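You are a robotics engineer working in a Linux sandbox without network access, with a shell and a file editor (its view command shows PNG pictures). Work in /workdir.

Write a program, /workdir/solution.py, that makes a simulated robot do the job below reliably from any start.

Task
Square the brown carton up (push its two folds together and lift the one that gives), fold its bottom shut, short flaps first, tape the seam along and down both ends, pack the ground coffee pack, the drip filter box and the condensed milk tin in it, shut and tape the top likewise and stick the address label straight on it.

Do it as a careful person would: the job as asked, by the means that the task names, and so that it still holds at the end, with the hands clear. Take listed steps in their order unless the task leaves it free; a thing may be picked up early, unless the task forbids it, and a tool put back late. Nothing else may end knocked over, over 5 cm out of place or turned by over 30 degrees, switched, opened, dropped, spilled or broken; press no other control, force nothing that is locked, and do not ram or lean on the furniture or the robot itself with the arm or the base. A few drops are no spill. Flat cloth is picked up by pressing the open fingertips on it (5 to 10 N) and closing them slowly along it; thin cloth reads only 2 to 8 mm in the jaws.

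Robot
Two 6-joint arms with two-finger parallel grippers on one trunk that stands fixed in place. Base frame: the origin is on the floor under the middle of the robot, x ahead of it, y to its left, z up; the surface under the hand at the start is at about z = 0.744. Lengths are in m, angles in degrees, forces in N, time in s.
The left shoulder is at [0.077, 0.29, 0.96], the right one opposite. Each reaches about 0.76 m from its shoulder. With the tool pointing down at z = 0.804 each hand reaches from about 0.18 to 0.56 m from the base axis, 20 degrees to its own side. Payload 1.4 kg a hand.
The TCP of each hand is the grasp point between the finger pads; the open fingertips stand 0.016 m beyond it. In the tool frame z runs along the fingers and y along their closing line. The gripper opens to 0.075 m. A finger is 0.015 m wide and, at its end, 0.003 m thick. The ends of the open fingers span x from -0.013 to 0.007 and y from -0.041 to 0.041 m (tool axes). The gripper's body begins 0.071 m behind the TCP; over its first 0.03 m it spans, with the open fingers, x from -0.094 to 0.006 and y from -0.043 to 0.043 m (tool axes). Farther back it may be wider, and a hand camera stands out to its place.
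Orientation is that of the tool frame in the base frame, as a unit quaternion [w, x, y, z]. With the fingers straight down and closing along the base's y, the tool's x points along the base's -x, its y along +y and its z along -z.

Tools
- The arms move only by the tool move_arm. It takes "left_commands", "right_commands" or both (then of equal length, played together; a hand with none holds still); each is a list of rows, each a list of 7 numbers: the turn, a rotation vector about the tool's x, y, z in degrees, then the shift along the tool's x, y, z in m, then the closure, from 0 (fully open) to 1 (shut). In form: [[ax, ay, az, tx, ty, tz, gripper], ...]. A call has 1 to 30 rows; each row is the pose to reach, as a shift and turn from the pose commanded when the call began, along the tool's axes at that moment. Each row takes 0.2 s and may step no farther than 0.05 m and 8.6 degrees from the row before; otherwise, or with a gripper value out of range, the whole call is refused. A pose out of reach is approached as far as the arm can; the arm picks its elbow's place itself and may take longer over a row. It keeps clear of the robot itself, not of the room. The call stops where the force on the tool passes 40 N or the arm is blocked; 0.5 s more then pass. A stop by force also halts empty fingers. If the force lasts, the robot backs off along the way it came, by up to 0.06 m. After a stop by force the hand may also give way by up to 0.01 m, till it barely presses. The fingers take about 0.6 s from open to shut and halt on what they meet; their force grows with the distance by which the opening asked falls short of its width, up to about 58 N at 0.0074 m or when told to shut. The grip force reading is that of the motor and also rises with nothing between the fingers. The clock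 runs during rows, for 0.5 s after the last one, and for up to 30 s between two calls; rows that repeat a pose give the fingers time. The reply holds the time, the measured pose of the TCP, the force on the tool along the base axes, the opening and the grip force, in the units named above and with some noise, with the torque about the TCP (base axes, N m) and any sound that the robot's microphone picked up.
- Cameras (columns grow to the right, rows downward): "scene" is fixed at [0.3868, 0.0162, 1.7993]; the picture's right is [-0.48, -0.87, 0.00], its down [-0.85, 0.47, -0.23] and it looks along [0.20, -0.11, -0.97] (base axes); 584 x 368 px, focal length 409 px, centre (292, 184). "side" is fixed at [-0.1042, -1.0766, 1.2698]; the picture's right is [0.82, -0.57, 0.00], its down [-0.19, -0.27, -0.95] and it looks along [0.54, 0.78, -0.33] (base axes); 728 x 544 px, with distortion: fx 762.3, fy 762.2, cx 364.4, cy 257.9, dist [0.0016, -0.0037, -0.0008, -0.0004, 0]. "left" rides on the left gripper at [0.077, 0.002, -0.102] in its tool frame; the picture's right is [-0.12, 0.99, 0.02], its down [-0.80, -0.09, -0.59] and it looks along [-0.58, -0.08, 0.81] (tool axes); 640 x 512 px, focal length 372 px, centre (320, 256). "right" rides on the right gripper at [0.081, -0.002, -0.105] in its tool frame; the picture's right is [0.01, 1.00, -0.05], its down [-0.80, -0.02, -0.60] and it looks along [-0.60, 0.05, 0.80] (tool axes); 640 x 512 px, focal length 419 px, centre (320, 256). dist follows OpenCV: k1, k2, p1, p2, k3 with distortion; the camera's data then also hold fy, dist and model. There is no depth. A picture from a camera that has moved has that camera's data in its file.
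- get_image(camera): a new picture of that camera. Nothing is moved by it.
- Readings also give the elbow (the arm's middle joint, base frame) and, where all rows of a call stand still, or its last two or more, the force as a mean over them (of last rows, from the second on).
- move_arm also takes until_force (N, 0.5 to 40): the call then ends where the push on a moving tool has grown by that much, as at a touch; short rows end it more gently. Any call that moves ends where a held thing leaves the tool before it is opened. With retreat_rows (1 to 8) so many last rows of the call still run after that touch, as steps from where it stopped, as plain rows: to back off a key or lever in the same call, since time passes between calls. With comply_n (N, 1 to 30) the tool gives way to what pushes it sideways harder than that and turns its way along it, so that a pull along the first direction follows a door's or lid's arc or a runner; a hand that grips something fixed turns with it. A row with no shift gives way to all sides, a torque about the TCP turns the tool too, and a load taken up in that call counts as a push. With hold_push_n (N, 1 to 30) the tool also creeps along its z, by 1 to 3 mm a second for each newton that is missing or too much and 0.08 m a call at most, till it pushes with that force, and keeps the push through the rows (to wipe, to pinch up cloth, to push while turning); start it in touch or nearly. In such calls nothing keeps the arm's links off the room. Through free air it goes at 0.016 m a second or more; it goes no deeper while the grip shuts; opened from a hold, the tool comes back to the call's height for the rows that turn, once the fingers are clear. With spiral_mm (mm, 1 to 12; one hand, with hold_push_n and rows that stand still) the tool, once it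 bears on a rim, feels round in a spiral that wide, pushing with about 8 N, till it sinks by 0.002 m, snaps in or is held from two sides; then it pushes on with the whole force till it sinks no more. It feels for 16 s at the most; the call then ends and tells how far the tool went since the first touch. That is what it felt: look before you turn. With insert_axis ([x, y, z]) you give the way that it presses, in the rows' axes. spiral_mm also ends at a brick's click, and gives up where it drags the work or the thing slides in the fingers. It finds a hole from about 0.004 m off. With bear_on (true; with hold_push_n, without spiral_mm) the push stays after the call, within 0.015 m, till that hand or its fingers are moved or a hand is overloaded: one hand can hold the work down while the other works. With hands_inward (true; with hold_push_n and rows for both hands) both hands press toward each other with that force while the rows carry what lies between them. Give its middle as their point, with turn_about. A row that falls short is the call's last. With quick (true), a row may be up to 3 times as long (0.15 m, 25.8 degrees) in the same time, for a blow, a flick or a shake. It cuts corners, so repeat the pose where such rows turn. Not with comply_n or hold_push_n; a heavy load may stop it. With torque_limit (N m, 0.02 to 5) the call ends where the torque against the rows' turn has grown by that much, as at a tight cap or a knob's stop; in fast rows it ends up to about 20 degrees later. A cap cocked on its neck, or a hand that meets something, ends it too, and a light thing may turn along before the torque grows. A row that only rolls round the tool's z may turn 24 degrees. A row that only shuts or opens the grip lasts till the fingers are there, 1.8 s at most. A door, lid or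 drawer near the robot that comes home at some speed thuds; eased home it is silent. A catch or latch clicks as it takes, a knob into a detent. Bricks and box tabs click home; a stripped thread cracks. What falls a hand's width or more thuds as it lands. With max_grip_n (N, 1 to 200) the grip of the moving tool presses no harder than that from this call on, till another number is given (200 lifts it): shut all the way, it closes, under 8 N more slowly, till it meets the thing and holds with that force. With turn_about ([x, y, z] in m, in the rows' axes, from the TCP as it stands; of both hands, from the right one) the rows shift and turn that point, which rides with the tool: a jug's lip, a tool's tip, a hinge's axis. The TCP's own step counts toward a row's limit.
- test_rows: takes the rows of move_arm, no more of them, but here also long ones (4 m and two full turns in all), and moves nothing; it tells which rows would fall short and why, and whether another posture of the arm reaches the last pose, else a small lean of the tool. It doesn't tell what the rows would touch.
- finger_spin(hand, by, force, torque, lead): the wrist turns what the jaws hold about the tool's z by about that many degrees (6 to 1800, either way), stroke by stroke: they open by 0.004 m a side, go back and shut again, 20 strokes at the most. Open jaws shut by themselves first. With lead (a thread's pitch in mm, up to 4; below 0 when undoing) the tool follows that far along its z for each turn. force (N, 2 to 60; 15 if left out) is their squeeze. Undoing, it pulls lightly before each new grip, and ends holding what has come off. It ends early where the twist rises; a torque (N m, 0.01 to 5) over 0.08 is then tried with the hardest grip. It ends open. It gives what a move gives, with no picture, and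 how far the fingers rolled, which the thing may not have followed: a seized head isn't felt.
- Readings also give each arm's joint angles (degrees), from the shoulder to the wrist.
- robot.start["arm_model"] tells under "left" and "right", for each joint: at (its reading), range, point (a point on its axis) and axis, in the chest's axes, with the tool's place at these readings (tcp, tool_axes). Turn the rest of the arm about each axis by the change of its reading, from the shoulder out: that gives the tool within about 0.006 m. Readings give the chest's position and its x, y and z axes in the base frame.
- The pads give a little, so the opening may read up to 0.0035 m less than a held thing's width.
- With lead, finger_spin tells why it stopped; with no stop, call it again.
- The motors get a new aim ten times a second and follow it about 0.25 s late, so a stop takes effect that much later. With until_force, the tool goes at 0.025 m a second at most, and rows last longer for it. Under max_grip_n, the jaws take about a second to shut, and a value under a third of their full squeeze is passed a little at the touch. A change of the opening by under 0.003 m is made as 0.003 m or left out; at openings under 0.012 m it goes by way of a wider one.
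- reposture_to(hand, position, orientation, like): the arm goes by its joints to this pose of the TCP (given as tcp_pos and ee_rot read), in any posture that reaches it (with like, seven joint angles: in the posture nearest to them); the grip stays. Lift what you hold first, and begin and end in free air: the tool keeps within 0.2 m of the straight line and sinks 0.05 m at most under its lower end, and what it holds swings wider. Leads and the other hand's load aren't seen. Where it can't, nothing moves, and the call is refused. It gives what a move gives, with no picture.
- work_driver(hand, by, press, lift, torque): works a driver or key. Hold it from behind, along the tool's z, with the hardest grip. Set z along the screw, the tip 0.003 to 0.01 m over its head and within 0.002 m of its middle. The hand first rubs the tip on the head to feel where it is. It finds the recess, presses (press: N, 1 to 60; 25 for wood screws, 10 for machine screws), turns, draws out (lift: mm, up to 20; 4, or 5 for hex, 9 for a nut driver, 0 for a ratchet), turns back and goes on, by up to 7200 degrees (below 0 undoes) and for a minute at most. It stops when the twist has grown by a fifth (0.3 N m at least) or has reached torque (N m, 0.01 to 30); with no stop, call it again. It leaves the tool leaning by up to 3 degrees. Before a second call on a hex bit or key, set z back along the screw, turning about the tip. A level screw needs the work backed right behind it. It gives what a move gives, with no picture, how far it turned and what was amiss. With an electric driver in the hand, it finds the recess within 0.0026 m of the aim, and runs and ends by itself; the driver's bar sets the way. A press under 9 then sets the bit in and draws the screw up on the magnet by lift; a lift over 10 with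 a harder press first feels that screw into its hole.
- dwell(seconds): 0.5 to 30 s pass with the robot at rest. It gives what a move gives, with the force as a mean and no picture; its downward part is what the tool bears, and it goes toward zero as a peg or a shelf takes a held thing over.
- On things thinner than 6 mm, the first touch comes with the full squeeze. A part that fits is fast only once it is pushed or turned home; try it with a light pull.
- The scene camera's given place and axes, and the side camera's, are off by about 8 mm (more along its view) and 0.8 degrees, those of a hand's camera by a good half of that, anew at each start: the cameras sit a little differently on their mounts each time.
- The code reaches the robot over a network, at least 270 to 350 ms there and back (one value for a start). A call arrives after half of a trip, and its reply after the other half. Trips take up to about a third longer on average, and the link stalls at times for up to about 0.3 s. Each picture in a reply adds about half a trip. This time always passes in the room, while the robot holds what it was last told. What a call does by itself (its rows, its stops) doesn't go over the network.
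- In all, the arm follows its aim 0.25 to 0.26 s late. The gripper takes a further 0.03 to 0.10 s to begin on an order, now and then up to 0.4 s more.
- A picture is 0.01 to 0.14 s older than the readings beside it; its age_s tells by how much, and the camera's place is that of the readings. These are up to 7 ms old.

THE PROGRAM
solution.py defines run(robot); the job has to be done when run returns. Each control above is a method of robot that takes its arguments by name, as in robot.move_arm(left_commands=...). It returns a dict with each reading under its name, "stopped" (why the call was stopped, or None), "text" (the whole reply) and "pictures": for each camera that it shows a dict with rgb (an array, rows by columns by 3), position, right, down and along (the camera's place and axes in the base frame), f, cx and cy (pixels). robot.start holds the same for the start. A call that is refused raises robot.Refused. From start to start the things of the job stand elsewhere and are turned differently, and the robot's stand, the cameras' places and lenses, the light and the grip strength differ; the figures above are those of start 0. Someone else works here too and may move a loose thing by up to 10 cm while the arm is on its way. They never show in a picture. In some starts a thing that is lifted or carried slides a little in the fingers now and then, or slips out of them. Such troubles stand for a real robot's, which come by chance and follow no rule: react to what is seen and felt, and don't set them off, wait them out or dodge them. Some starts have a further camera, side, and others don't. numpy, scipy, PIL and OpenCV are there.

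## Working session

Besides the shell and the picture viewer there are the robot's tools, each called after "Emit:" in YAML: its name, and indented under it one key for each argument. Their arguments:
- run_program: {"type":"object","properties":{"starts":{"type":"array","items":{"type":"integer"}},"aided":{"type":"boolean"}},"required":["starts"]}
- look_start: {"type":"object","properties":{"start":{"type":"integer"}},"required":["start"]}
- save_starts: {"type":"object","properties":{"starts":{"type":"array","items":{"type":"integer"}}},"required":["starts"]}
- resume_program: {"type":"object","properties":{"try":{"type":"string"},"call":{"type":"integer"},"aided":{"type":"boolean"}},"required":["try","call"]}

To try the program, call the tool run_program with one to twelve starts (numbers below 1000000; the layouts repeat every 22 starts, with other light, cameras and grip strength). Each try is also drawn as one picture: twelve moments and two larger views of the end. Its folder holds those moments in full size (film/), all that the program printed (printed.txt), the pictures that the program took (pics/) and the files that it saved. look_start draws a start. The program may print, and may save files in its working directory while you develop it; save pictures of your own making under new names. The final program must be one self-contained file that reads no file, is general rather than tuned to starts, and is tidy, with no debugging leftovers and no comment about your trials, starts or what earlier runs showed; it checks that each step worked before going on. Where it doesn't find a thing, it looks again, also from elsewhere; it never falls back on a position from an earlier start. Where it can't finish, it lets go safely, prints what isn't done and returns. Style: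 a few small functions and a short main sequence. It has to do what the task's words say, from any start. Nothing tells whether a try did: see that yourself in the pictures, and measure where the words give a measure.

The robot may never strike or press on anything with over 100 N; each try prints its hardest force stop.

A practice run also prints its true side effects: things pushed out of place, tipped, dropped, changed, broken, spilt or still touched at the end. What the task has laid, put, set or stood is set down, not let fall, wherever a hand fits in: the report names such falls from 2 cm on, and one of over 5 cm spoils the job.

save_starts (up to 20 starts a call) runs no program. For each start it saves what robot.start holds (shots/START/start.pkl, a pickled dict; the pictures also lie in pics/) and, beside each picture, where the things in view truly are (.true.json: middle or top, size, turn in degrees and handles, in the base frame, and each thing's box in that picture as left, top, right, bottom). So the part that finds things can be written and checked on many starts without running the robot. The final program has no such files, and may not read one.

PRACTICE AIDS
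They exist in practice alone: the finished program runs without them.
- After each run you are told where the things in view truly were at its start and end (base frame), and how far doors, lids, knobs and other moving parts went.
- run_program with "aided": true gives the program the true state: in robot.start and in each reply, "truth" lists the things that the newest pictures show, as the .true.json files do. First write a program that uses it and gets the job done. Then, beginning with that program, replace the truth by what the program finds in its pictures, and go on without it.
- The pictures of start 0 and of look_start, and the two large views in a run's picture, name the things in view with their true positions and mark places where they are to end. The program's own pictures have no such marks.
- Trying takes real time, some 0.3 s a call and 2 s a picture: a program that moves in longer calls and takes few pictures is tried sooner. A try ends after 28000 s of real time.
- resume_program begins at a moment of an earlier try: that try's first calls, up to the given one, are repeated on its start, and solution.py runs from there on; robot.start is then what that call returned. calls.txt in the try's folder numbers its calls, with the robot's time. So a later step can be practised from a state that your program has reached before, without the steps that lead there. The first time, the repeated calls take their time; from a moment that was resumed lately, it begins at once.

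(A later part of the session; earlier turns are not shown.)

```bash
cd /workdir && ls && ls src dev && wc -l src/*.py
```

```text
dev
pics
runs
shots
solution.py
src
start0
dev:
__pycache__
b.sh
cal.pkl
cal1.py
cal1b.py
cal2.pkl
cal2.py
cal2_a.pkl
cal2b.py
cal3.py
cal4.py
cal5.py
cal_a.pkl
dry.py
exp.py
harness.py
lib.py
mont.py
s1.py
s2.py
s3.py
s4.py
s5.py
s6.py
s7.py
show.sh
sol.py
stub.py
t1.py
t2.py
tips.py
util.py

src:
a_geometry.py
b_arm.py
c_pictures.py
d_calibrate.py
e_cell.py
f_things.py
j_pack.py
   90 src/a_geometry.py
  213 src/b_arm.py
   94 src/c_pictures.py
  140 src/d_calibrate.py
   57 src/e_cell.py
   25 src/f_things.py
  102 src/j_pack.py
  721 total
```

```bash
cd /workdir && cat src/a_geometry.py src/b_arm.py
```

```text
"""Erects a flat carton, tapes its bottom, packs it, tapes its top and labels it."""
from contextlib import suppress

import cv2
import numpy as np
from scipy import ndimage
from scipy.optimize import least_squares
from scipy.spatial.transform import Rotation

# ---------------------------------------------------------------- geometry

X, Y, Z = np.eye(3)
DOWN = np.diag([-1.0, 1.0, -1.0])


class Failed(Exception):
    """A step could not be done."""


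def unit(v):
    return np.asarray(v, float) / np.linalg.norm(v)


def turn(vector):
    """Rotation matrix of a rotation vector in degrees."""
    return cv2.Rodrigues(np.radians(np.asarray(vector, float)))[0]


def turn_of(matrix):
    """Rotation vector, in degrees, of a rotation matrix."""
    return Rotation.from_matrix(matrix).as_rotvec(degrees=True)


def heading(v):
    return np.degrees(np.arctan2(v[1], v[0]))


def wrap(angle, period=360):
    return (angle + period / 2) % period - period / 2


def axes(z, x):
    """Orientation with the given z axis and its x axis as near to x as can be."""
    z = unit(z)
    x = unit(x - z * (z @ x))
    return np.stack([x, np.cross(z, x), z], 1)


class Pose:
    """A rigid placement; `@` chains placements, a call maps points."""

    def __init__(self, p=(0, 0, 0), R=np.eye(3)):
        self.p, self.R = np.array(p, float), np.array(R, float)

    def __matmul__(self, other):
        return Pose(self(other.p), self.R @ other.R)

    def __call__(self, points):
        return np.asarray(points, float) @ self.R.T + self.p

    def __add__(self, shift):
        return Pose(self.p + shift, self.R)

    def __sub__(self, shift):
        return Pose(self.p - shift, self.R)

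    def inverse(self):
        return Pose(-self.p @ self.R, self.R.T)

    def toward(self, other, share):
        return Pose(self.p + share * (other.p - self.p), self.R @ turn(share * turn_of(self.R.T @ other.R)))

    def distance(self, other):
        """Metres and degrees between two poses."""
        return np.linalg.norm(other.p - self.p), np.linalg.norm(turn_of(self.R.T @ other.R))

    def nudged(self, x):
        """Shifted by x[:3] millimetres and turned by x[3:] degrees along its own axes."""
        return self @ Pose(x[:3] / 1000, turn(x[3:6]))


def level(x, y, z, yaw):
    return Pose((x, y, z), turn(yaw * Z))


def placing(local, point, R):
    """The pose with orientation R that puts its own point `local` on `point`."""
    return Pose(point - R @ local, R)


# ---------------------------------------------------------------- arms

JOINT_LOW = np.array([-148, -88, 18, -88, 2, -118])
JOINT_HIGH = np.array([173, 118, 175, 88, 178, 118])
UPPER_ARM, FOREARM, WRIST = 0.264, np.array([0.245, 0, 0.06]), 0.074
HAND = np.array([0.044, 0, 0.1663])
STIFFNESS = np.array([160, 220, 190, 17, 15, 10])
FRICTION = np.array([0.08, 0.2, 0.2, 0.6, 0.8, 0.85])
OPENING, TIP = 0.075, 0.016
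OPEN, SHUT = 0.0, 1.0


class Arm:
    """One arm. Poses are true ones: `error` maps them to and from what the motors read."""

    load = (0.0, np.zeros(3))  # weight of what is held, and its place in the tool's frame
    wanted = lead = np.zeros(6)  # the last joint angles asked for, and how far they were led against friction

    def __init__(self, robot, side):
        self.robot, self.side = robot, side
        self.sign = 1 if side == "right" else -1
        self.shoulder = np.array([0.06, -0.3 * self.sign, 0.96])
        self.error = np.zeros(17)  # joint offsets 6, sag 2, shift 3, camera mount 6
        self.note(robot.start)
        self.command = self.aim = self.reading
        self.home = self.joints(self.reading)
        self.grip = OPEN
        self.mount = self.reading.inverse() @ Picture(robot.start["pictures"][side]).pose

    def note(self, reply):
        w, *xyz = reply[self.side + "_ee_rot"]
        self.reading = Pose(reply[self.side + "_tcp_pos"], Rotation.from_quat([*xyz, w]).as_matrix())
        self.force = np.array(reply[self.side + "_wrist_force"])
        self.posture = reply.get(self.side + "_joint angles")
        self.gap = reply[self.side + "_finger_gap"]

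    def chain(self, q):
        """Tool pose, joint places and joint axes at joint angles q."""
        s = self.sign
        R = turn(s * q[0] * Z)
        across, shoulder = R[:, 1], self.shoulder + 0.02 * R[:, 0]
        R = R @ turn(q[1] * Y)
        elbow = shoulder + UPPER_ARM * R[:, 2]
        R = R @ turn((q[2] - 90) * Y)
        pitch = elbow + R @ FOREARM
        R = R @ turn(q[3] * Y)
        wrist, yaw_axis = pitch + WRIST * R[:, 0], -s * R[:, 2]
        R = R @ turn(s * (90 - q[4]) * Z) @ turn(s * q[5] * X) @ turn(90 * Y)
        return (Pose(wrist + R @ HAND, R), np.array([self.shoulder, shoulder, elbow, pitch, wrist, wrist]),
                np.array([s * Z, across, across, across, yaw_axis, s * R[:, 2]]))

    def joints(self, pose):
        """Joint angles for a tool pose; beyond reach they leave their ranges."""
        wrist = pose(-HAND) - self.shoulder
        swing = heading(wrist)
        M = turn(-swing * Z) @ pose.R @ turn(-90 * Y)
        pitch = np.arctan2(-M[2, 0], M[0, 0])
        out, up = np.hypot(*wrist[:2]) - 0.02 - WRIST * np.cos(pitch), wrist[2] + WRIST * np.sin(pitch)
        fore = np.linalg.norm(FOREARM)
        cosine = (out ** 2 + up ** 2 - UPPER_ARM ** 2 - fore ** 2) / (2 * UPPER_ARM * fore)
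        bend = np.arccos(np.clip(cosine, -1, 1)) - max(cosine - 1, 0)
        lean = np.arctan2(out, up) - np.arctan2(fore * np.sin(bend), UPPER_ARM + fore * np.cos(bend))
        elbow = bend + np.arctan2(FOREARM[2], FOREARM[0])
        return np.degrees([np.radians(self.sign * swing), lean, elbow, pitch + np.pi / 2 - lean - elbow,
                           np.pi / 2 - self.sign * np.arcsin(np.clip(M[1, 0], -1, 1)),
                           self.sign * np.arctan2(-M[1, 2], M[1, 1])])

    def true_pose(self, q):
        """Where the tool is when the motors read q."""
        pose, places, directions = self.chain(q)
        centres = np.array([(places[1] + places[2]) / 2, (places[2] + places[3]) / 2,
                            places[4] - 0.05 * self.sign * directions[4], places[4] + 0.066 * pose.R[:, 2]])
        borne = np.triu(np.ones((4, 4))) * [14.4, 9.6, 4.6, 8.8]
        levers = borne @ centres - borne.sum(1)[:, None] * places[1:5]
        torques = levers[:, 0] * directions[1:5, 1] - levers[:, 1] * directions[1:5, 0]
        bent = q + self.error[:6] + np.r_[0, self.error[6:8].repeat(2) * torques, 0]
        shift = self.error[8:11] / 1000
        jacobian = np.r_[np.cross(directions, pose.p - places).T, directions.T]
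        effort = np.degrees(np.linalg.norm(np.linalg.solve(jacobian + 1e-9 * np.eye(6), np.r_[shift, 0, 0, 0])))
        return self.chain(bent)[0] + shift * (14 / max(effort, 14)) ** 2

    def solve(self, pose):
        """Motor angles that bring the tool to a true pose."""
        wanted = self.joints(pose)
        q = wanted
        for _ in range(4):
            q = np.clip(q, JOINT_LOW - 3, JOINT_HIGH + 3)
            q = q + wanted - self.joints(self.true_pose(q))
        return q

    def margin(self, *poses):
        """Degrees left to the nearest joint limit over these poses."""
        q = np.array([self.joints(pose - self.error[8:11] / 1000) for pose in poses]) - self.error[:6]
        return min((q - JOINT_LOW).min(), (JOINT_HIGH - q).min())

    def eased(self, pose):
        """The pose, leant away from the shoulder as far as is needed to reach it."""
        hinge = np.cross(unit((pose.p - self.shoulder) * [1, 1, 0]), Z)
        return max((Pose(pose.p, turn(lean * hinge) @ pose.R) for lean in range(0, 50, 3)),
                   key=lambda leant: min(self.margin(leant), 6))

    @property
    def pose(self):
        return self.true_pose(self.joints(self.reading))

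    def swing(self, q):
        """Poses along a straight line in joint space from the present aim to q."""
        start = self.joints(self.command)
        count = int(np.abs(q - start).max() / 20) + 1
        return [self.true_pose(start + (q - start) * (k + 1) / count) for k in range(count)]

    def camera_pose(self, picture):
        """True pose of the hand camera that took this picture."""
        q = self.joints(picture.told @ self.mount.inverse())
        return (self.true_pose(q) @ self.mount).nudged(self.error[11:])

    def look(self):
        picture = Picture(self.robot.get_image(camera=self.side)["pictures"][self.side])
        picture.pose = self.camera_pose(picture)
        return picture

    def go(self, *steps, **options):
        return move({self: steps}, **options)

    def fly(self, pose, *steps, **options):
        """Goes to a pose in free air by the shortest way of the joints, then through the steps."""
        arrived = self.go(*self.swing(self.solve(pose))[:-1], pose, *steps, **options)
        if arrived:
            self.resync()
        return arrived

    def bend(self, q, force, point):
        """Degrees that the soft joints have to be led by to press with a force at a point of the tool."""
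        pose, places, directions = self.chain(q)
        return np.degrees(np.cross(directions, pose(point) - places) @ force / STIFFNESS)

    def pressing(self, pose, force, point=TIP * Z):
        """The aim that presses with this force when the tool is held at `pose`."""
        q = self.joints(pose)
        return self.chain(q + self.bend(q, force, point))[0]

    def order(self, pose):
        """The pose to command next for a true one, the load and the joints' friction allowed for."""
        q = np.clip(self.solve(pose), JOINT_LOW, JOINT_HIGH)
        self.wanted, self.lead = q, np.clip(self.lead + 2 * (q - self.wanted), -FRICTION, FRICTION)
        weight, point = self.load
        return self.chain(np.clip(q + self.lead + self.bend(q, weight * Z, point), JOINT_LOW, JOINT_HIGH))[0]

    def resync(self):
        """In free air: makes the robot's commanded pose agree with ours again after stops have shifted it."""
        off = self.joints(self.reading) - self.wanted
        if (np.abs(off) > 0.5 + 1.3 * FRICTION + 0.1 * self.load[0]).any():
            *xyz, w = Rotation.from_matrix(self.command.R).as_quat().tolist()
            with suppress(self.robot.Refused):
                self.note(self.robot.reposture_to(hand=self.side, position=self.command.p.tolist(),
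                                                  orientation=[w, *xyz], like=self.posture))

    def settle(self, pose):
        """Goes to a pose in free air and returns the shift that makes up for the joints falling short of it."""
        shift = np.zeros(3)
        for _ in range(3):
            self.go(pose + shift, self.grip)
            short = pose.p - self.pose.p
            if not 0.002 < np.linalg.norm(short) < 0.02:
                break
            shift += 0.7 * short
        return shift


def plan_rows(ways, speed, spin):
    """Splits the arms' steps (poses, or closures of the grip) into rows of equal number."""
    now = {arm: (arm.aim, arm.grip) for arm in ways}
    rows = []
    for index in range(max(map(len, ways.values()))):
        goal, count = dict(now), 1
        for arm, steps in ways.items():
            step = steps[index] if index < len(steps) else now[arm][0]
            if isinstance(step, Pose):
                goal[arm] = (step, now[arm][1])
                metres, degrees = now[arm][0].distance(step)
                count = max(count, int(np.ceil(max(metres / speed, degrees / spin) / 0.2 - 1e-6)))
            else:
                goal[arm] = (now[arm][0], step)
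        rows += [{arm: (now[arm][0].toward(goal[arm][0], (k + 1) / count), goal[arm][1]) for arm in ways}
                 for k in range(count)]
        now = goal
    return rows


def move(ways, speed=0.18, spin=36, **options):
    """Moves arms through their steps together; tells whether they got to the end unstopped."""
    rows = plan_rows(ways, speed, spin)
    for first in range(0, len(rows), 30):
        batch, commands, ends = rows[first:first + 30], {}, {}
        for arm in ways:
            commands[arm.side + "_commands"], ends[arm] = [], arm.command
            for row in batch:
                wanted = arm.order(row[arm][0])
                metres, degrees = ends[arm].distance(wanted)
                ends[arm] = ends[arm].toward(wanted, 1 / max(1, metres / 0.049, degrees / 8.4))
                step = arm.command.inverse() @ ends[arm]
                commands[arm.side + "_commands"].append(np.r_[turn_of(step.R), step.p, row[arm][1]].tolist())
        reply = arm.robot.move_arm(**commands, **options)
        stopped = bool(reply["stopped"]) or "out of reach" in reply["text"]
        for arm in ways:
            arm.note(reply)
            arm.grip = batch[-1][arm][1]
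            arm.command, arm.aim = (arm.reading, arm.pose) if stopped else (ends[arm], batch[-1][arm][0])
        if stopped:
            return False
    return True
```

```bash
cd /workdir && cat src/c_pictures.py src/d_calibrate.py src/e_cell.py src/f_things.py src/j_pack.py
```

```text
# ---------------------------------------------------------------- pictures

class Picture:
    """A picture with its camera: `told` is the pose in its data, `pose` the corrected one."""

    def __init__(self, data):
        self.rgb = cv2.GaussianBlur(np.float32(data["rgb"]), (0, 0), 0.8) + 4
        R = Rotation.from_matrix(np.stack([data["right"], data["down"], data["along"]], 1)).as_matrix()
        self.told = self.pose = Pose(data["position"], R)
        self.f, self.centre = data["f"], np.array([data["cx"], data["cy"]]) - 0.5
        self.hidden = np.zeros(self.rgb.shape[:2], np.uint8)

    def project(self, points, pose=None):
        seen = (pose or self.pose).inverse()(points)
        return seen[..., :2] / np.maximum(seen[..., 2:], 0.02) * self.f + self.centre

    def rays(self, pixels):
        """Directions, in the camera's axes, through these pixels."""
        flat = (np.asarray(pixels) - self.centre) / self.f
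        return np.concatenate([flat, np.ones_like(flat[..., :1])], -1)

    def sample(self, image, points):
        """The image's values where it shows a grid of points; nan outside the picture."""
        pixels = np.float32(self.project(points))
        return cv2.remap(np.float32(image), pixels[..., 0], pixels[..., 1], cv2.INTER_LINEAR, borderValue=[np.nan] * 3)

    def cover(self, solids, grow=0):
        """Mask of what convex solids, each given by its corners, cover in the picture."""
        mask = np.zeros(self.rgb.shape[:2], np.uint8)
        for corners in solids:
            if self.pose.inverse()(corners)[:, 2].max() > 0.02:
                cv2.fillConvexPoly(mask, cv2.convexHull(np.int32(self.project(corners).round())), 1)
        return cv2.dilate(mask, np.ones((2 * grow + 1,) * 2))

    def tints(self):
        """Warmth (red over blue) and greenness of each pixel, against the grey of the room."""
        red, green, blue = np.log(self.rgb).transpose(2, 0, 1)
        warm, lime = red - blue, green - (red + blue) / 2
        grey = warm < np.percentile(warm, 10) + 0.25
        return warm - np.median(warm[grey]), lime - np.median(lime[grey])

    def cardness(self):
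        """High on brown card, low on grey; nan on strong colours and behind the arms."""
        warm, lime = self.tints()
        vivid = np.uint8((warm > 0.95) | (lime > 0.2) | (lime < -0.12))
        vivid = cv2.dilate(cv2.morphologyEx(vivid, cv2.MORPH_OPEN, np.ones((5, 5))), np.ones((7, 7)))
        return np.where(vivid | self.hidden, np.nan, self.rgb[..., 0] * (1 - np.exp(-warm)))


def find_edges(picture, image, points, along, outward, reach):
    """Pixels within `reach` of a model's edge points where the image falls most steeply outward."""
    at = picture.project(points)
    tangent = picture.project(points + 1e-3 * along) - at
    normal = np.c_[tangent[:, 1], -tangent[:, 0]] / np.linalg.norm(tangent, axis=1)[:, None]
    normal *= np.sign((normal * (picture.project(points + 1e-3 * outward) - at)).sum(1))[:, None]
    steps = np.arange(-reach, reach + 0.1, 0.5)
    lines = at[:, None] + normal[:, None] * steps[:, None]
    values = ndimage.map_coordinates(image, [lines[..., 1], lines[..., 0]], order=1, cval=np.nan)
    fall = np.nan_to_num(values[:, :-2] - values[:, 2:])
    best = np.clip(fall.argmax(1), 1, fall.shape[1] - 2)
    before, peak, after = (fall[np.arange(len(at)), best + k] for k in (-1, 0, 1))
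    found = (peak > 3) & (before > 0) & (after > 0) & (peak >= np.maximum(before, after))
    offset = steps[best + 1] + 0.25 * (before - after) / np.minimum(before - 2 * peak + after, -1e-6)
    return found, (at + normal * offset[:, None])[found], normal[found]


def box_corners(x, y, z):
    return np.array([(a, b, c) for a in x for b in y for c in z], float)


def hand_solids(pose, gap):
    """The fingers, body and camera of a hand as convex solids."""
    half = gap / 2
    finger = np.r_[box_corners((-0.013, 0.007), (half, half + 0.004), (TIP,)),
                   box_corners((-0.075, 0.007), (half, half + 0.034), (-0.071,))]
    return [pose(part) for part in (finger, finger * [1, -1, 1],
                                    box_corners((-0.094, 0.007), (-0.05, 0.05), (-0.071, -0.1)),
                                    box_corners((-0.08, -0.008), (-0.036, 0.036), (-0.1, -0.2)),
                                    box_corners((0.0, 0.105), (-0.016, 0.016), (-0.098, -0.135)))]


def arm_solids(arm):
    _, places, directions = arm.chain(arm.joints(arm.pose))
    places[5] -= 0.075 * arm.sign * directions[4]  # the wrist's motor stands out
    cube = box_corners(*[(-0.04, 0.04)] * 3)
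    return hand_solids(arm.pose, arm.gap) + [np.r_[a + cube, b + cube] for a, b in zip(places[1:], places[2:])]


def ground_grid(z, step=0.003):
    """Points of the level plane at height z over the whole workplace."""
    x, y = np.meshgrid(np.arange(0.0, 0.95, step), np.arange(-0.8, 0.55, step), indexing="ij")
    return np.stack([x, y, np.full_like(x, z)], -1)


# ---------------------------------------------------------------- calibration on the flat carton

FLAT_MIDDLE = np.array([0.0755, 0, 0.0127])


def flat_outline():
    """Points on the flat carton's upper edges, the ways along and out of them; the slots come last.

    The frame lies on the table under the middle of the lower long wall, x toward the fold that lifts.
    """
    edges = [((-0.111, -0.045), (-0.111, 0.045), -X, 8), ((0.262, -0.048), (0.262, 0.048), X, 8)]
    for s in (1, -1):
        edges += [((-0.107, s * 0.1232), (0.037, s * 0.1232), s * Y, 14),
                  ((0.043, s * 0.1267), (0.258, s * 0.1267), s * Y, 20),
                  ((-0.1071, s * 0.05), (-0.1071, s * 0.123), -X, 8), ((0.2581, s * 0.053), (0.2581, s * 0.126), X, 8)]
    edges += [((x, s * 0.056), (x, s * 0.123), out, 6) for s in (1, -1) for x, out in ((0.0374, X), (0.0429, -X))]
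    flat = np.concatenate([np.linspace(a, b, count + 2)[1:-1] for a, b, _, count in edges])
    outward = np.concatenate([[out] * count for _, _, out, count in edges])
    return np.c_[flat, np.interp(flat[:, 0], [-0.11, 0.04], [0.0075, 0.0127])], np.cross(outward, Z), outward


def match_flat(picture, carton, reaches, leeway):
    """Fits the camera's pose to the flat carton; returns the matched points, pixels and normals."""
    points, along, outward = flat_outline()
    image, start, x = picture.cardness(), picture.pose, np.zeros(6)
    for reach in reaches:
        use = slice(None if reach * np.linalg.norm(start.p - carton.p) / picture.f < 0.004 else -24)
        found, pixels, normals = find_edges(picture, image, carton(points[use]), along[use] @ carton.R.T,
                                            outward[use] @ carton.R.T, reach)
        model = points[use][found]

        def misfit(x):
            return np.r_[((picture.project(carton(model), start.nudged(x)) - pixels) * normals).sum(1),
                         x / np.repeat(leeway, 3) * reach / 6]

        fit = least_squares(misfit, x, loss="cauchy", f_scale=reach / 5, max_nfev=20)
        x, picture.pose = fit.x, start.nudged(fit.x)
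    good = np.abs(fit.fun[:-6]) < 1.2
    return model[good], pixels[good], normals[good]


def find_flat(picture, table):
    """Rough pose of the flat carton in the scene picture."""
    step = 0.003
    grid = ground_grid(table + FLAT_MIDDLE[2], step)
    warm, lime = picture.tints()
    card = np.where(picture.hidden, 0, np.where((np.abs(warm - 0.58) < 0.25) & (np.abs(lime - 0.03) < 0.11), 1, -1))
    card = np.nan_to_num(picture.sample(card, grid))
    u, v = np.mgrid[-85:86, -85:86] * step
    best = (-np.inf,)
    for yaw in range(-180, 0, 4):
        along, across = np.abs(np.stack([u, v], -1) @ turn(yaw * Z)[:2, :2]).transpose(2, 0, 1)
        beyond = np.maximum(along - 0.183, across - 0.125)
        kernel = np.float32(beyond < 0) - ((beyond >= 0) & (beyond < 0.02))
        score = cv2.filter2D(card, -1, kernel / np.abs(kernel).sum(), borderType=cv2.BORDER_CONSTANT)
        best = max(best, (score.max(), yaw, *grid.reshape(-1, 3)[score.argmax(), :2]))
    if best[0] < 0.35:
        raise Failed("the flat carton was not found")

    def slot_darkness(pose):
        x, y = np.meshgrid(np.arange(0.022, 0.058, 0.002), np.r_[-0.11:-0.06:0.005, 0.06:0.11:0.005])
        shade = picture.sample(np.where(picture.hidden, np.nan, picture.rgb[..., 0]),
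                               pose(np.stack([x, y, 0 * x + FLAT_MIDDLE[2]], -1)))
        return np.nansum(np.median(shade, 1) - shade.min(1))

    _, yaw, x, y = best
    return max((level(x, y, table, yaw + half) @ Pose(-FLAT_MIDDLE * X) for half in (0, 180)), key=slot_darkness)


def carton_seen(picture, guess, reaches, leeway):
    """Pose of the flat carton as this picture's camera has it, and the matches behind it."""
    camera = picture.pose
    matches = match_flat(picture, guess, reaches, leeway)
    seen, picture.pose = camera @ picture.pose.inverse() @ guess, camera
    middle = seen(FLAT_MIDDLE)
    return level(*middle, heading(seen.R[:, 0])) @ Pose(-FLAT_MIDDLE), matches


def viewpoints(arm, carton, count):
    """Joint angles, as unlike as can be, from which the hand camera sees the flat carton."""
    random, middle, found = np.random.default_rng(0), carton(FLAT_MIDDLE), []
    for _ in range(4000):
        R = turn(random.uniform(-100, 100) * Z) @ turn(random.uniform(-55, 35) * Y) @ turn(random.uniform(-40, 40) * X) @ DOWN
        pose = Pose(middle - R @ (unit([-0.55, 0, 0.83]) * random.uniform(0.33, 0.42) + arm.mount.p), R)
        q, parts = arm.joints(pose), pose([[0, 0, 0], [0.1, 0, -0.12], [-0.09, 0, -0.08], [-0.045, 0, -0.2]])
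        if (min((q - JOINT_LOW).min(), (JOINT_HIGH - q).min()) > 12 and 30 < q[4] < 150 and q[2] > 55
                and parts[:, 2].min() > middle[2] + 0.14 and parts[:, 0].min() > 0.2 and parts[:, 1].max() < 0.28
                and ((parts - middle)[:, :2] @ unit(middle[:2])).max() < 0.08):
            found.append(q)
    found = np.array(found)
    chosen = [found[np.abs(found - found.mean(0)).sum(1).argmin()]]
    while len(chosen) < count:
        apart = np.linalg.norm((found[:, None] - np.array(chosen)) * [1, 1, 1, 1, 1, 0.6], axis=2).min(1)
        chosen.append(found[apart.argmax()])
    return sorted(chosen, key=lambda q: q[5])


FINGER_ENDS = np.array([[0.0055, -0.0392, TIP], [0.0055, 0.0392, TIP]])


def find_fingertips(arm, pictures):
    """Pixels of the open fingers' ends: the one place that never shows card."""
    card = np.max([picture.rgb[..., 0] - picture.rgb[..., 2] for picture in pictures], 0)
    tips = []
    for end, root in zip(*(pictures[0].project(FINGER_ENDS + shift, arm.mount) for shift in (0 * Z, -0.01 * Z))):
        patch = cv2.resize(cv2.getRectSubPix(card, (91, 91), tuple(end)), None, fx=4, fy=4)
        low, high = np.percentile(patch, [3, 70])
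        labels, _ = ndimage.label(patch < (low + high) / 2)
        finger = np.argwhere(labels == np.bincount(labels[labels > 0]).argmax())[:, ::-1]
        forward = finger @ unit(end - root)
        tips.append(end + (finger[forward > forward.max() - 8].mean(0) + 0.5) / 4 - 45.5)
    return np.array(tips)


def fit_errors(arms, views, tips, scene, carton):
    """Fits both arms' errors, the scene camera's and the carton's pose to all matched pictures."""
    spread = np.array([1.2, 1.2, 1.2, 4, 3, 3, 0.2, 0.6, 25, 25, 25, 3, 3, 8, 0.5, 0.5, 0.5])
    usual = np.eye(17)[7]

    def off(picture, camera, placed, model, pixels, normals):
        return 0.25 * ((picture.project(placed(model), camera) - pixels) * normals).sum(1)

    def misfit(x):
        placed = carton.nudged(np.r_[x[:3], 0, 0, x[3]])
        parts = [off(scene[0], scene[0].told.nudged(x[4:10]), placed, *scene[1]) * 4,
                 x[4:10] / [5, 5, 12, 0.6, 0.6, 0.6]]
        for arm, error in zip(arms, x[10:].reshape(2, -1)):
            arm.error = error
            parts += [off(picture, arm.camera_pose(picture), placed, *matches) for picture, matches in views[arm]]
            parts += [(error - usual) / spread, (arm.true_pose(arm.home).p - arm.chain(arm.home)[0].p) / 0.008,
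                      2 * (views[arm][0][0].project(FINGER_ENDS, arm.mount.nudged(error[11:])) - tips[arm]).ravel()]
        return np.concatenate(parts)

    fit = least_squares(misfit, np.zeros(44), x_scale="jac", max_nfev=6)
    fit = least_squares(misfit, fit.x, x_scale="jac", loss="soft_l1", max_nfev=12)
    if np.median(np.abs(misfit(fit.x))) > 0.6:
        raise Failed("the cameras and arms could not be matched up")
    return carton.nudged(np.r_[fit.x[:3], 0, 0, fit.x[3]]), fit.x[4:10]


# ---------------------------------------------------------------- the workplace

PARK = {"left": np.array([2, -35, 100, 80, 90, 0.0]), "right": np.array([-20, -35, 100, 80, 90, 0.0])}


class Cell:
    """The robot and what it knows of its workplace."""

    def __init__(self, robot):
        self.robot = robot
        self.arms = self.left, self.right = Arm(robot, "left"), Arm(robot, "right")
        self.scene_error = np.zeros(6)
        self.table = 0.74
        self.carton = None

    def park(self, *arms):
        move({arm: arm.swing(PARK[arm.side]) for arm in arms or self.arms})
        for arm in arms or self.arms:
            arm.resync()

    def look(self, arm=None):
        """A picture from an arm's camera, or else from the scene camera, with the arms masked."""
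        if arm:
            picture = arm.look()
            solids = arm_solids(arm)[:3] + arm_solids(self.left if arm is self.right else self.right)
        else:
            picture = Picture(self.robot.get_image(camera="scene")["pictures"]["scene"])
            picture.pose = picture.told.nudged(self.scene_error)
            solids = arm_solids(self.left) + arm_solids(self.right)
        picture.hidden = picture.cover(solids, 3)
        return picture


def calibrate(cell):
    """Finds the flat carton and, with it as a target, the errors of the arms and cameras."""
    cell.park()
    scene = cell.look()
    carton = find_flat(scene, cell.table)
    scene_matches = match_flat(scene, carton, (6, 4, 3), (15, 1))
    views, tips = {}, {}
    for arm in cell.arms:
        pictures = []
        for q in viewpoints(arm, carton, 9):
            arm.go(*arm.swing(q), OPEN, OPEN)
            pictures.append(cell.look(arm))
        cell.park(arm)
        tips[arm] = find_fingertips(arm, pictures)
        for picture in pictures:
            picture.hidden = cv2.dilate(picture.hidden, np.ones((31, 31)))
        matched = [(picture, match_flat(picture, carton, (70, 45, 25, 12, 6, 4, 3), (20, 4))) for picture in pictures]
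        views[arm] = [view for view in matched if len(view[1][0]) > 45]
        if len(views[arm]) < 4:
            raise Failed("the hand cameras did not make out the carton")
    cell.carton, cell.scene_error = fit_errors(cell.arms, views, tips, (scene, scene_matches), carton)
    cell.table = cell.carton.p[2]


# ---------------------------------------------------------------- things and the room between them

class Thing:
    """A box, or an upright cylinder, about the origin of its pose."""

    def __init__(self, pose, size, is_round=False):
        self.pose, self.half, self.is_round = pose, np.array(size) / 2, is_round

    def distance(self, points):
        off = np.abs(self.pose.inverse()(points))
        if self.is_round:
            off = np.c_[np.hypot(off[:, 0], off[:, 1]), 0 * off[:, 1], off[:, 2]]
        return np.linalg.norm(np.maximum(off - self.half, 0), axis=1).min()


TRUNK = Thing(Pose((0, 0, 0.88)), (0.3, 0.84, 0.06))
HAND_POINTS = np.concatenate([np.linspace(part[:, None], part, 7).reshape(-1, 3)
                              for part in hand_solids(Pose(), OPENING)])
HAND_POINTS = HAND_POINTS[np.unique(HAND_POINTS // 0.012, axis=0, return_index=True)[1]]


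def clearance(points, things):
    return min(thing.distance(points) for thing in things)


# ---------------------------------------------------------------- packing

# name: place along the carton, lean of the hand along it and toward the wall that the thing goes to, grip force
PACKING = {"ground coffee pack": (0.005, (0, 16), 15),
           "drip filter box": (-0.056, (15, -15), 10),
           "condensed milk tin": (0.005, (0, -15), 25)}
FLOOR = 0.0075


def top_grips(thing, leans, offsets=(0,)):
    """Ways to hold a thing by its top, in its own frame, for each lean along and across the jaws."""
    step = 30 if thing.is_round else 90 if thing.half[0] < 0.033 else 180
    return [Pose((off, 0, thing.half[2] - 0.01), turn(spin * Z) @ turn(across * X) @ turn(along * Y) @ DOWN)
            for off in offsets for spin in range(0, 360, step) for along, across in leans]


def grip_merit(arm, pose, obstacles):
    """Above 0 where the hand can be at this pose; 1 where it has room and reach to spare."""
    margin = arm.margin(pose) / 12 - 0.3
    return margin if margin < 0 else min(margin, clearance(pose(HAND_POINTS), obstacles) / 0.015 - 0.2, 1)


def pick(arm, pose, force):
    """Grips at this pose; tells whether something is between the fingers."""
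    shift = arm.settle(pose @ Pose(-0.04 * Z))
    arrived = arm.go(pose + shift, speed=0.05)
    return arrived and arm.go(SHUT, SHUT, max_grip_n=force) and arm.gap > 0.015


def plan_relay(cell, thing, final_grips, obstacles):
    """An arm, its grip and a free place to which it can bring the thing for the right hand to pack it."""
    rim = box_corners((-1, 0, 1), (-1, 0, 1), (0,)) * thing.half
    places = []
    for x, y, yaw in np.mgrid[0.3:0.56:0.025, -0.15:0.13:0.025, 0:180:20].reshape(3, -1).T:
        place = level(x, y, thing.pose.p[2], yaw)
        room = min(cell.inside(place(rim)) / 0.01, clearance(place(rim), obstacles) / 0.02 - 0.5)
        if room > 0:
            places.append((min(room, max(grip_merit(cell.right, place @ grip, obstacles) for grip in final_grips)), place))
    places = sorted(places, key=lambda entry: -entry[0])[:80]
    leans = [(along, across) for along in (0, 12, -12, 24, -24, 36, -36) for across in (0, 8, -8, 16, -16)]
    best = (0,)
    for arm in cell.arms:
        for grip in top_grips(thing, leans, (0, 0.025, -0.025) if thing.half[0] > 0.045 else (0,)):
            upright = grip.R[2, 2] ** 2 * (1 - 2 * abs(grip.R[2, 1])) * (1 - 15 * abs(grip.p[0]))
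            first = grip_merit(arm, thing.pose @ grip, obstacles)
            for merit, place in places:
                if min(first, merit) * upright > best[0]:
                    merit = min(first, merit, grip_merit(arm, place @ grip, obstacles)) * upright
                    best = max(best, (merit, arm, grip, place), key=lambda entry: entry[0])
    if best[0] <= 0:
        raise Failed("no way to bring a thing within reach")
    return best[1:]


def relay(cell, thing, final_grips, obstacles, force):
    arm, grip, place = plan_relay(cell, thing, final_grips, obstacles)
    arm.fly(arm.eased(thing.pose @ grip + 0.11 * Z), OPEN)
    if pick(arm, thing.pose @ grip, force):
        arm.go(arm.eased(arm.aim + 0.04 * Z), arm.eased(arm.aim + 0.1 * Z), speed=0.1)
        arm.fly(arm.eased(place @ grip + 0.1 * Z), speed=0.12)
        arm.go(arm.eased(place @ grip + 0.03 * Z), place @ grip, speed=0.06)
    arm.go(OPEN, OPEN, arm.eased(arm.aim + 0.04 * Z), arm.eased(arm.aim + 0.12 * Z))
    cell.park(arm)


def stow(cell, name, thing, grip):
    """Takes the thing with the right hand and sets it down in the carton."""
    arm, (x, (along, across), force) = cell.right, PACKING[name]
    tilt = turn(across * X) @ turn(along * Y) @ DOWN
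    foot = (Pose(R=tilt) @ grip.inverse())(box_corners(*np.outer(thing.half, (-1, 1))))[:, 2].min()

    def over(share, height):
        """Tool pose with the thing's foot at this height over the table, that share of the way to its wall."""
        place = (x * (0.5 + share / 2), share * y, cell.table + height - foot - cell.carton.p[2])
        return arm.eased(cell.carton @ Pose(place, tilt))

    arm.fly(arm.eased(thing.pose @ grip + 0.2 * Z), OPEN, arm.eased(thing.pose @ grip + 0.11 * Z))
    if pick(arm, thing.pose @ grip, force):
        y = np.sign(across) * (0.056 - arm.gap / 2)
        arm.go(*[arm.eased(arm.aim + rise * Z) for rise in (0.04, 0.12, 0.22)], speed=0.1)
        arm.fly(over(0.3, 0.215), speed=0.12)
        arm.go(over(0.3, 0.15), over(0.5, 0.1), over(1, 0.058), speed=0.08)
        arm.go(over(1, FLOOR), speed=0.04)
        arm.go(*[max(1 - (arm.gap + 0.012) / OPENING, OPEN)] * 2, over(0.8, 0.05), speed=0.06)
        arm.go(over(0.3, 0.12), over(0.3, 0.19))
    else:
        arm.go(OPEN, OPEN, arm.eased(arm.aim + 0.2 * Z))
    cell.park(arm)


def pack(cell, name):
    _, (along, _), force = PACKING[name]
    for _ in range(3):
        thing = find_thing(cell, name)
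        obstacles = cell.obstacles(name)
        grips = top_grips(thing, [(along, 0)])
        grip = max(grips, key=lambda grip: grip_merit(cell.right, thing.pose @ grip, obstacles))
        if grip_merit(cell.right, thing.pose @ grip, obstacles) > 0:
            return stow(cell, name, thing, grip)
        relay(cell, thing, grips, obstacles, force)
```

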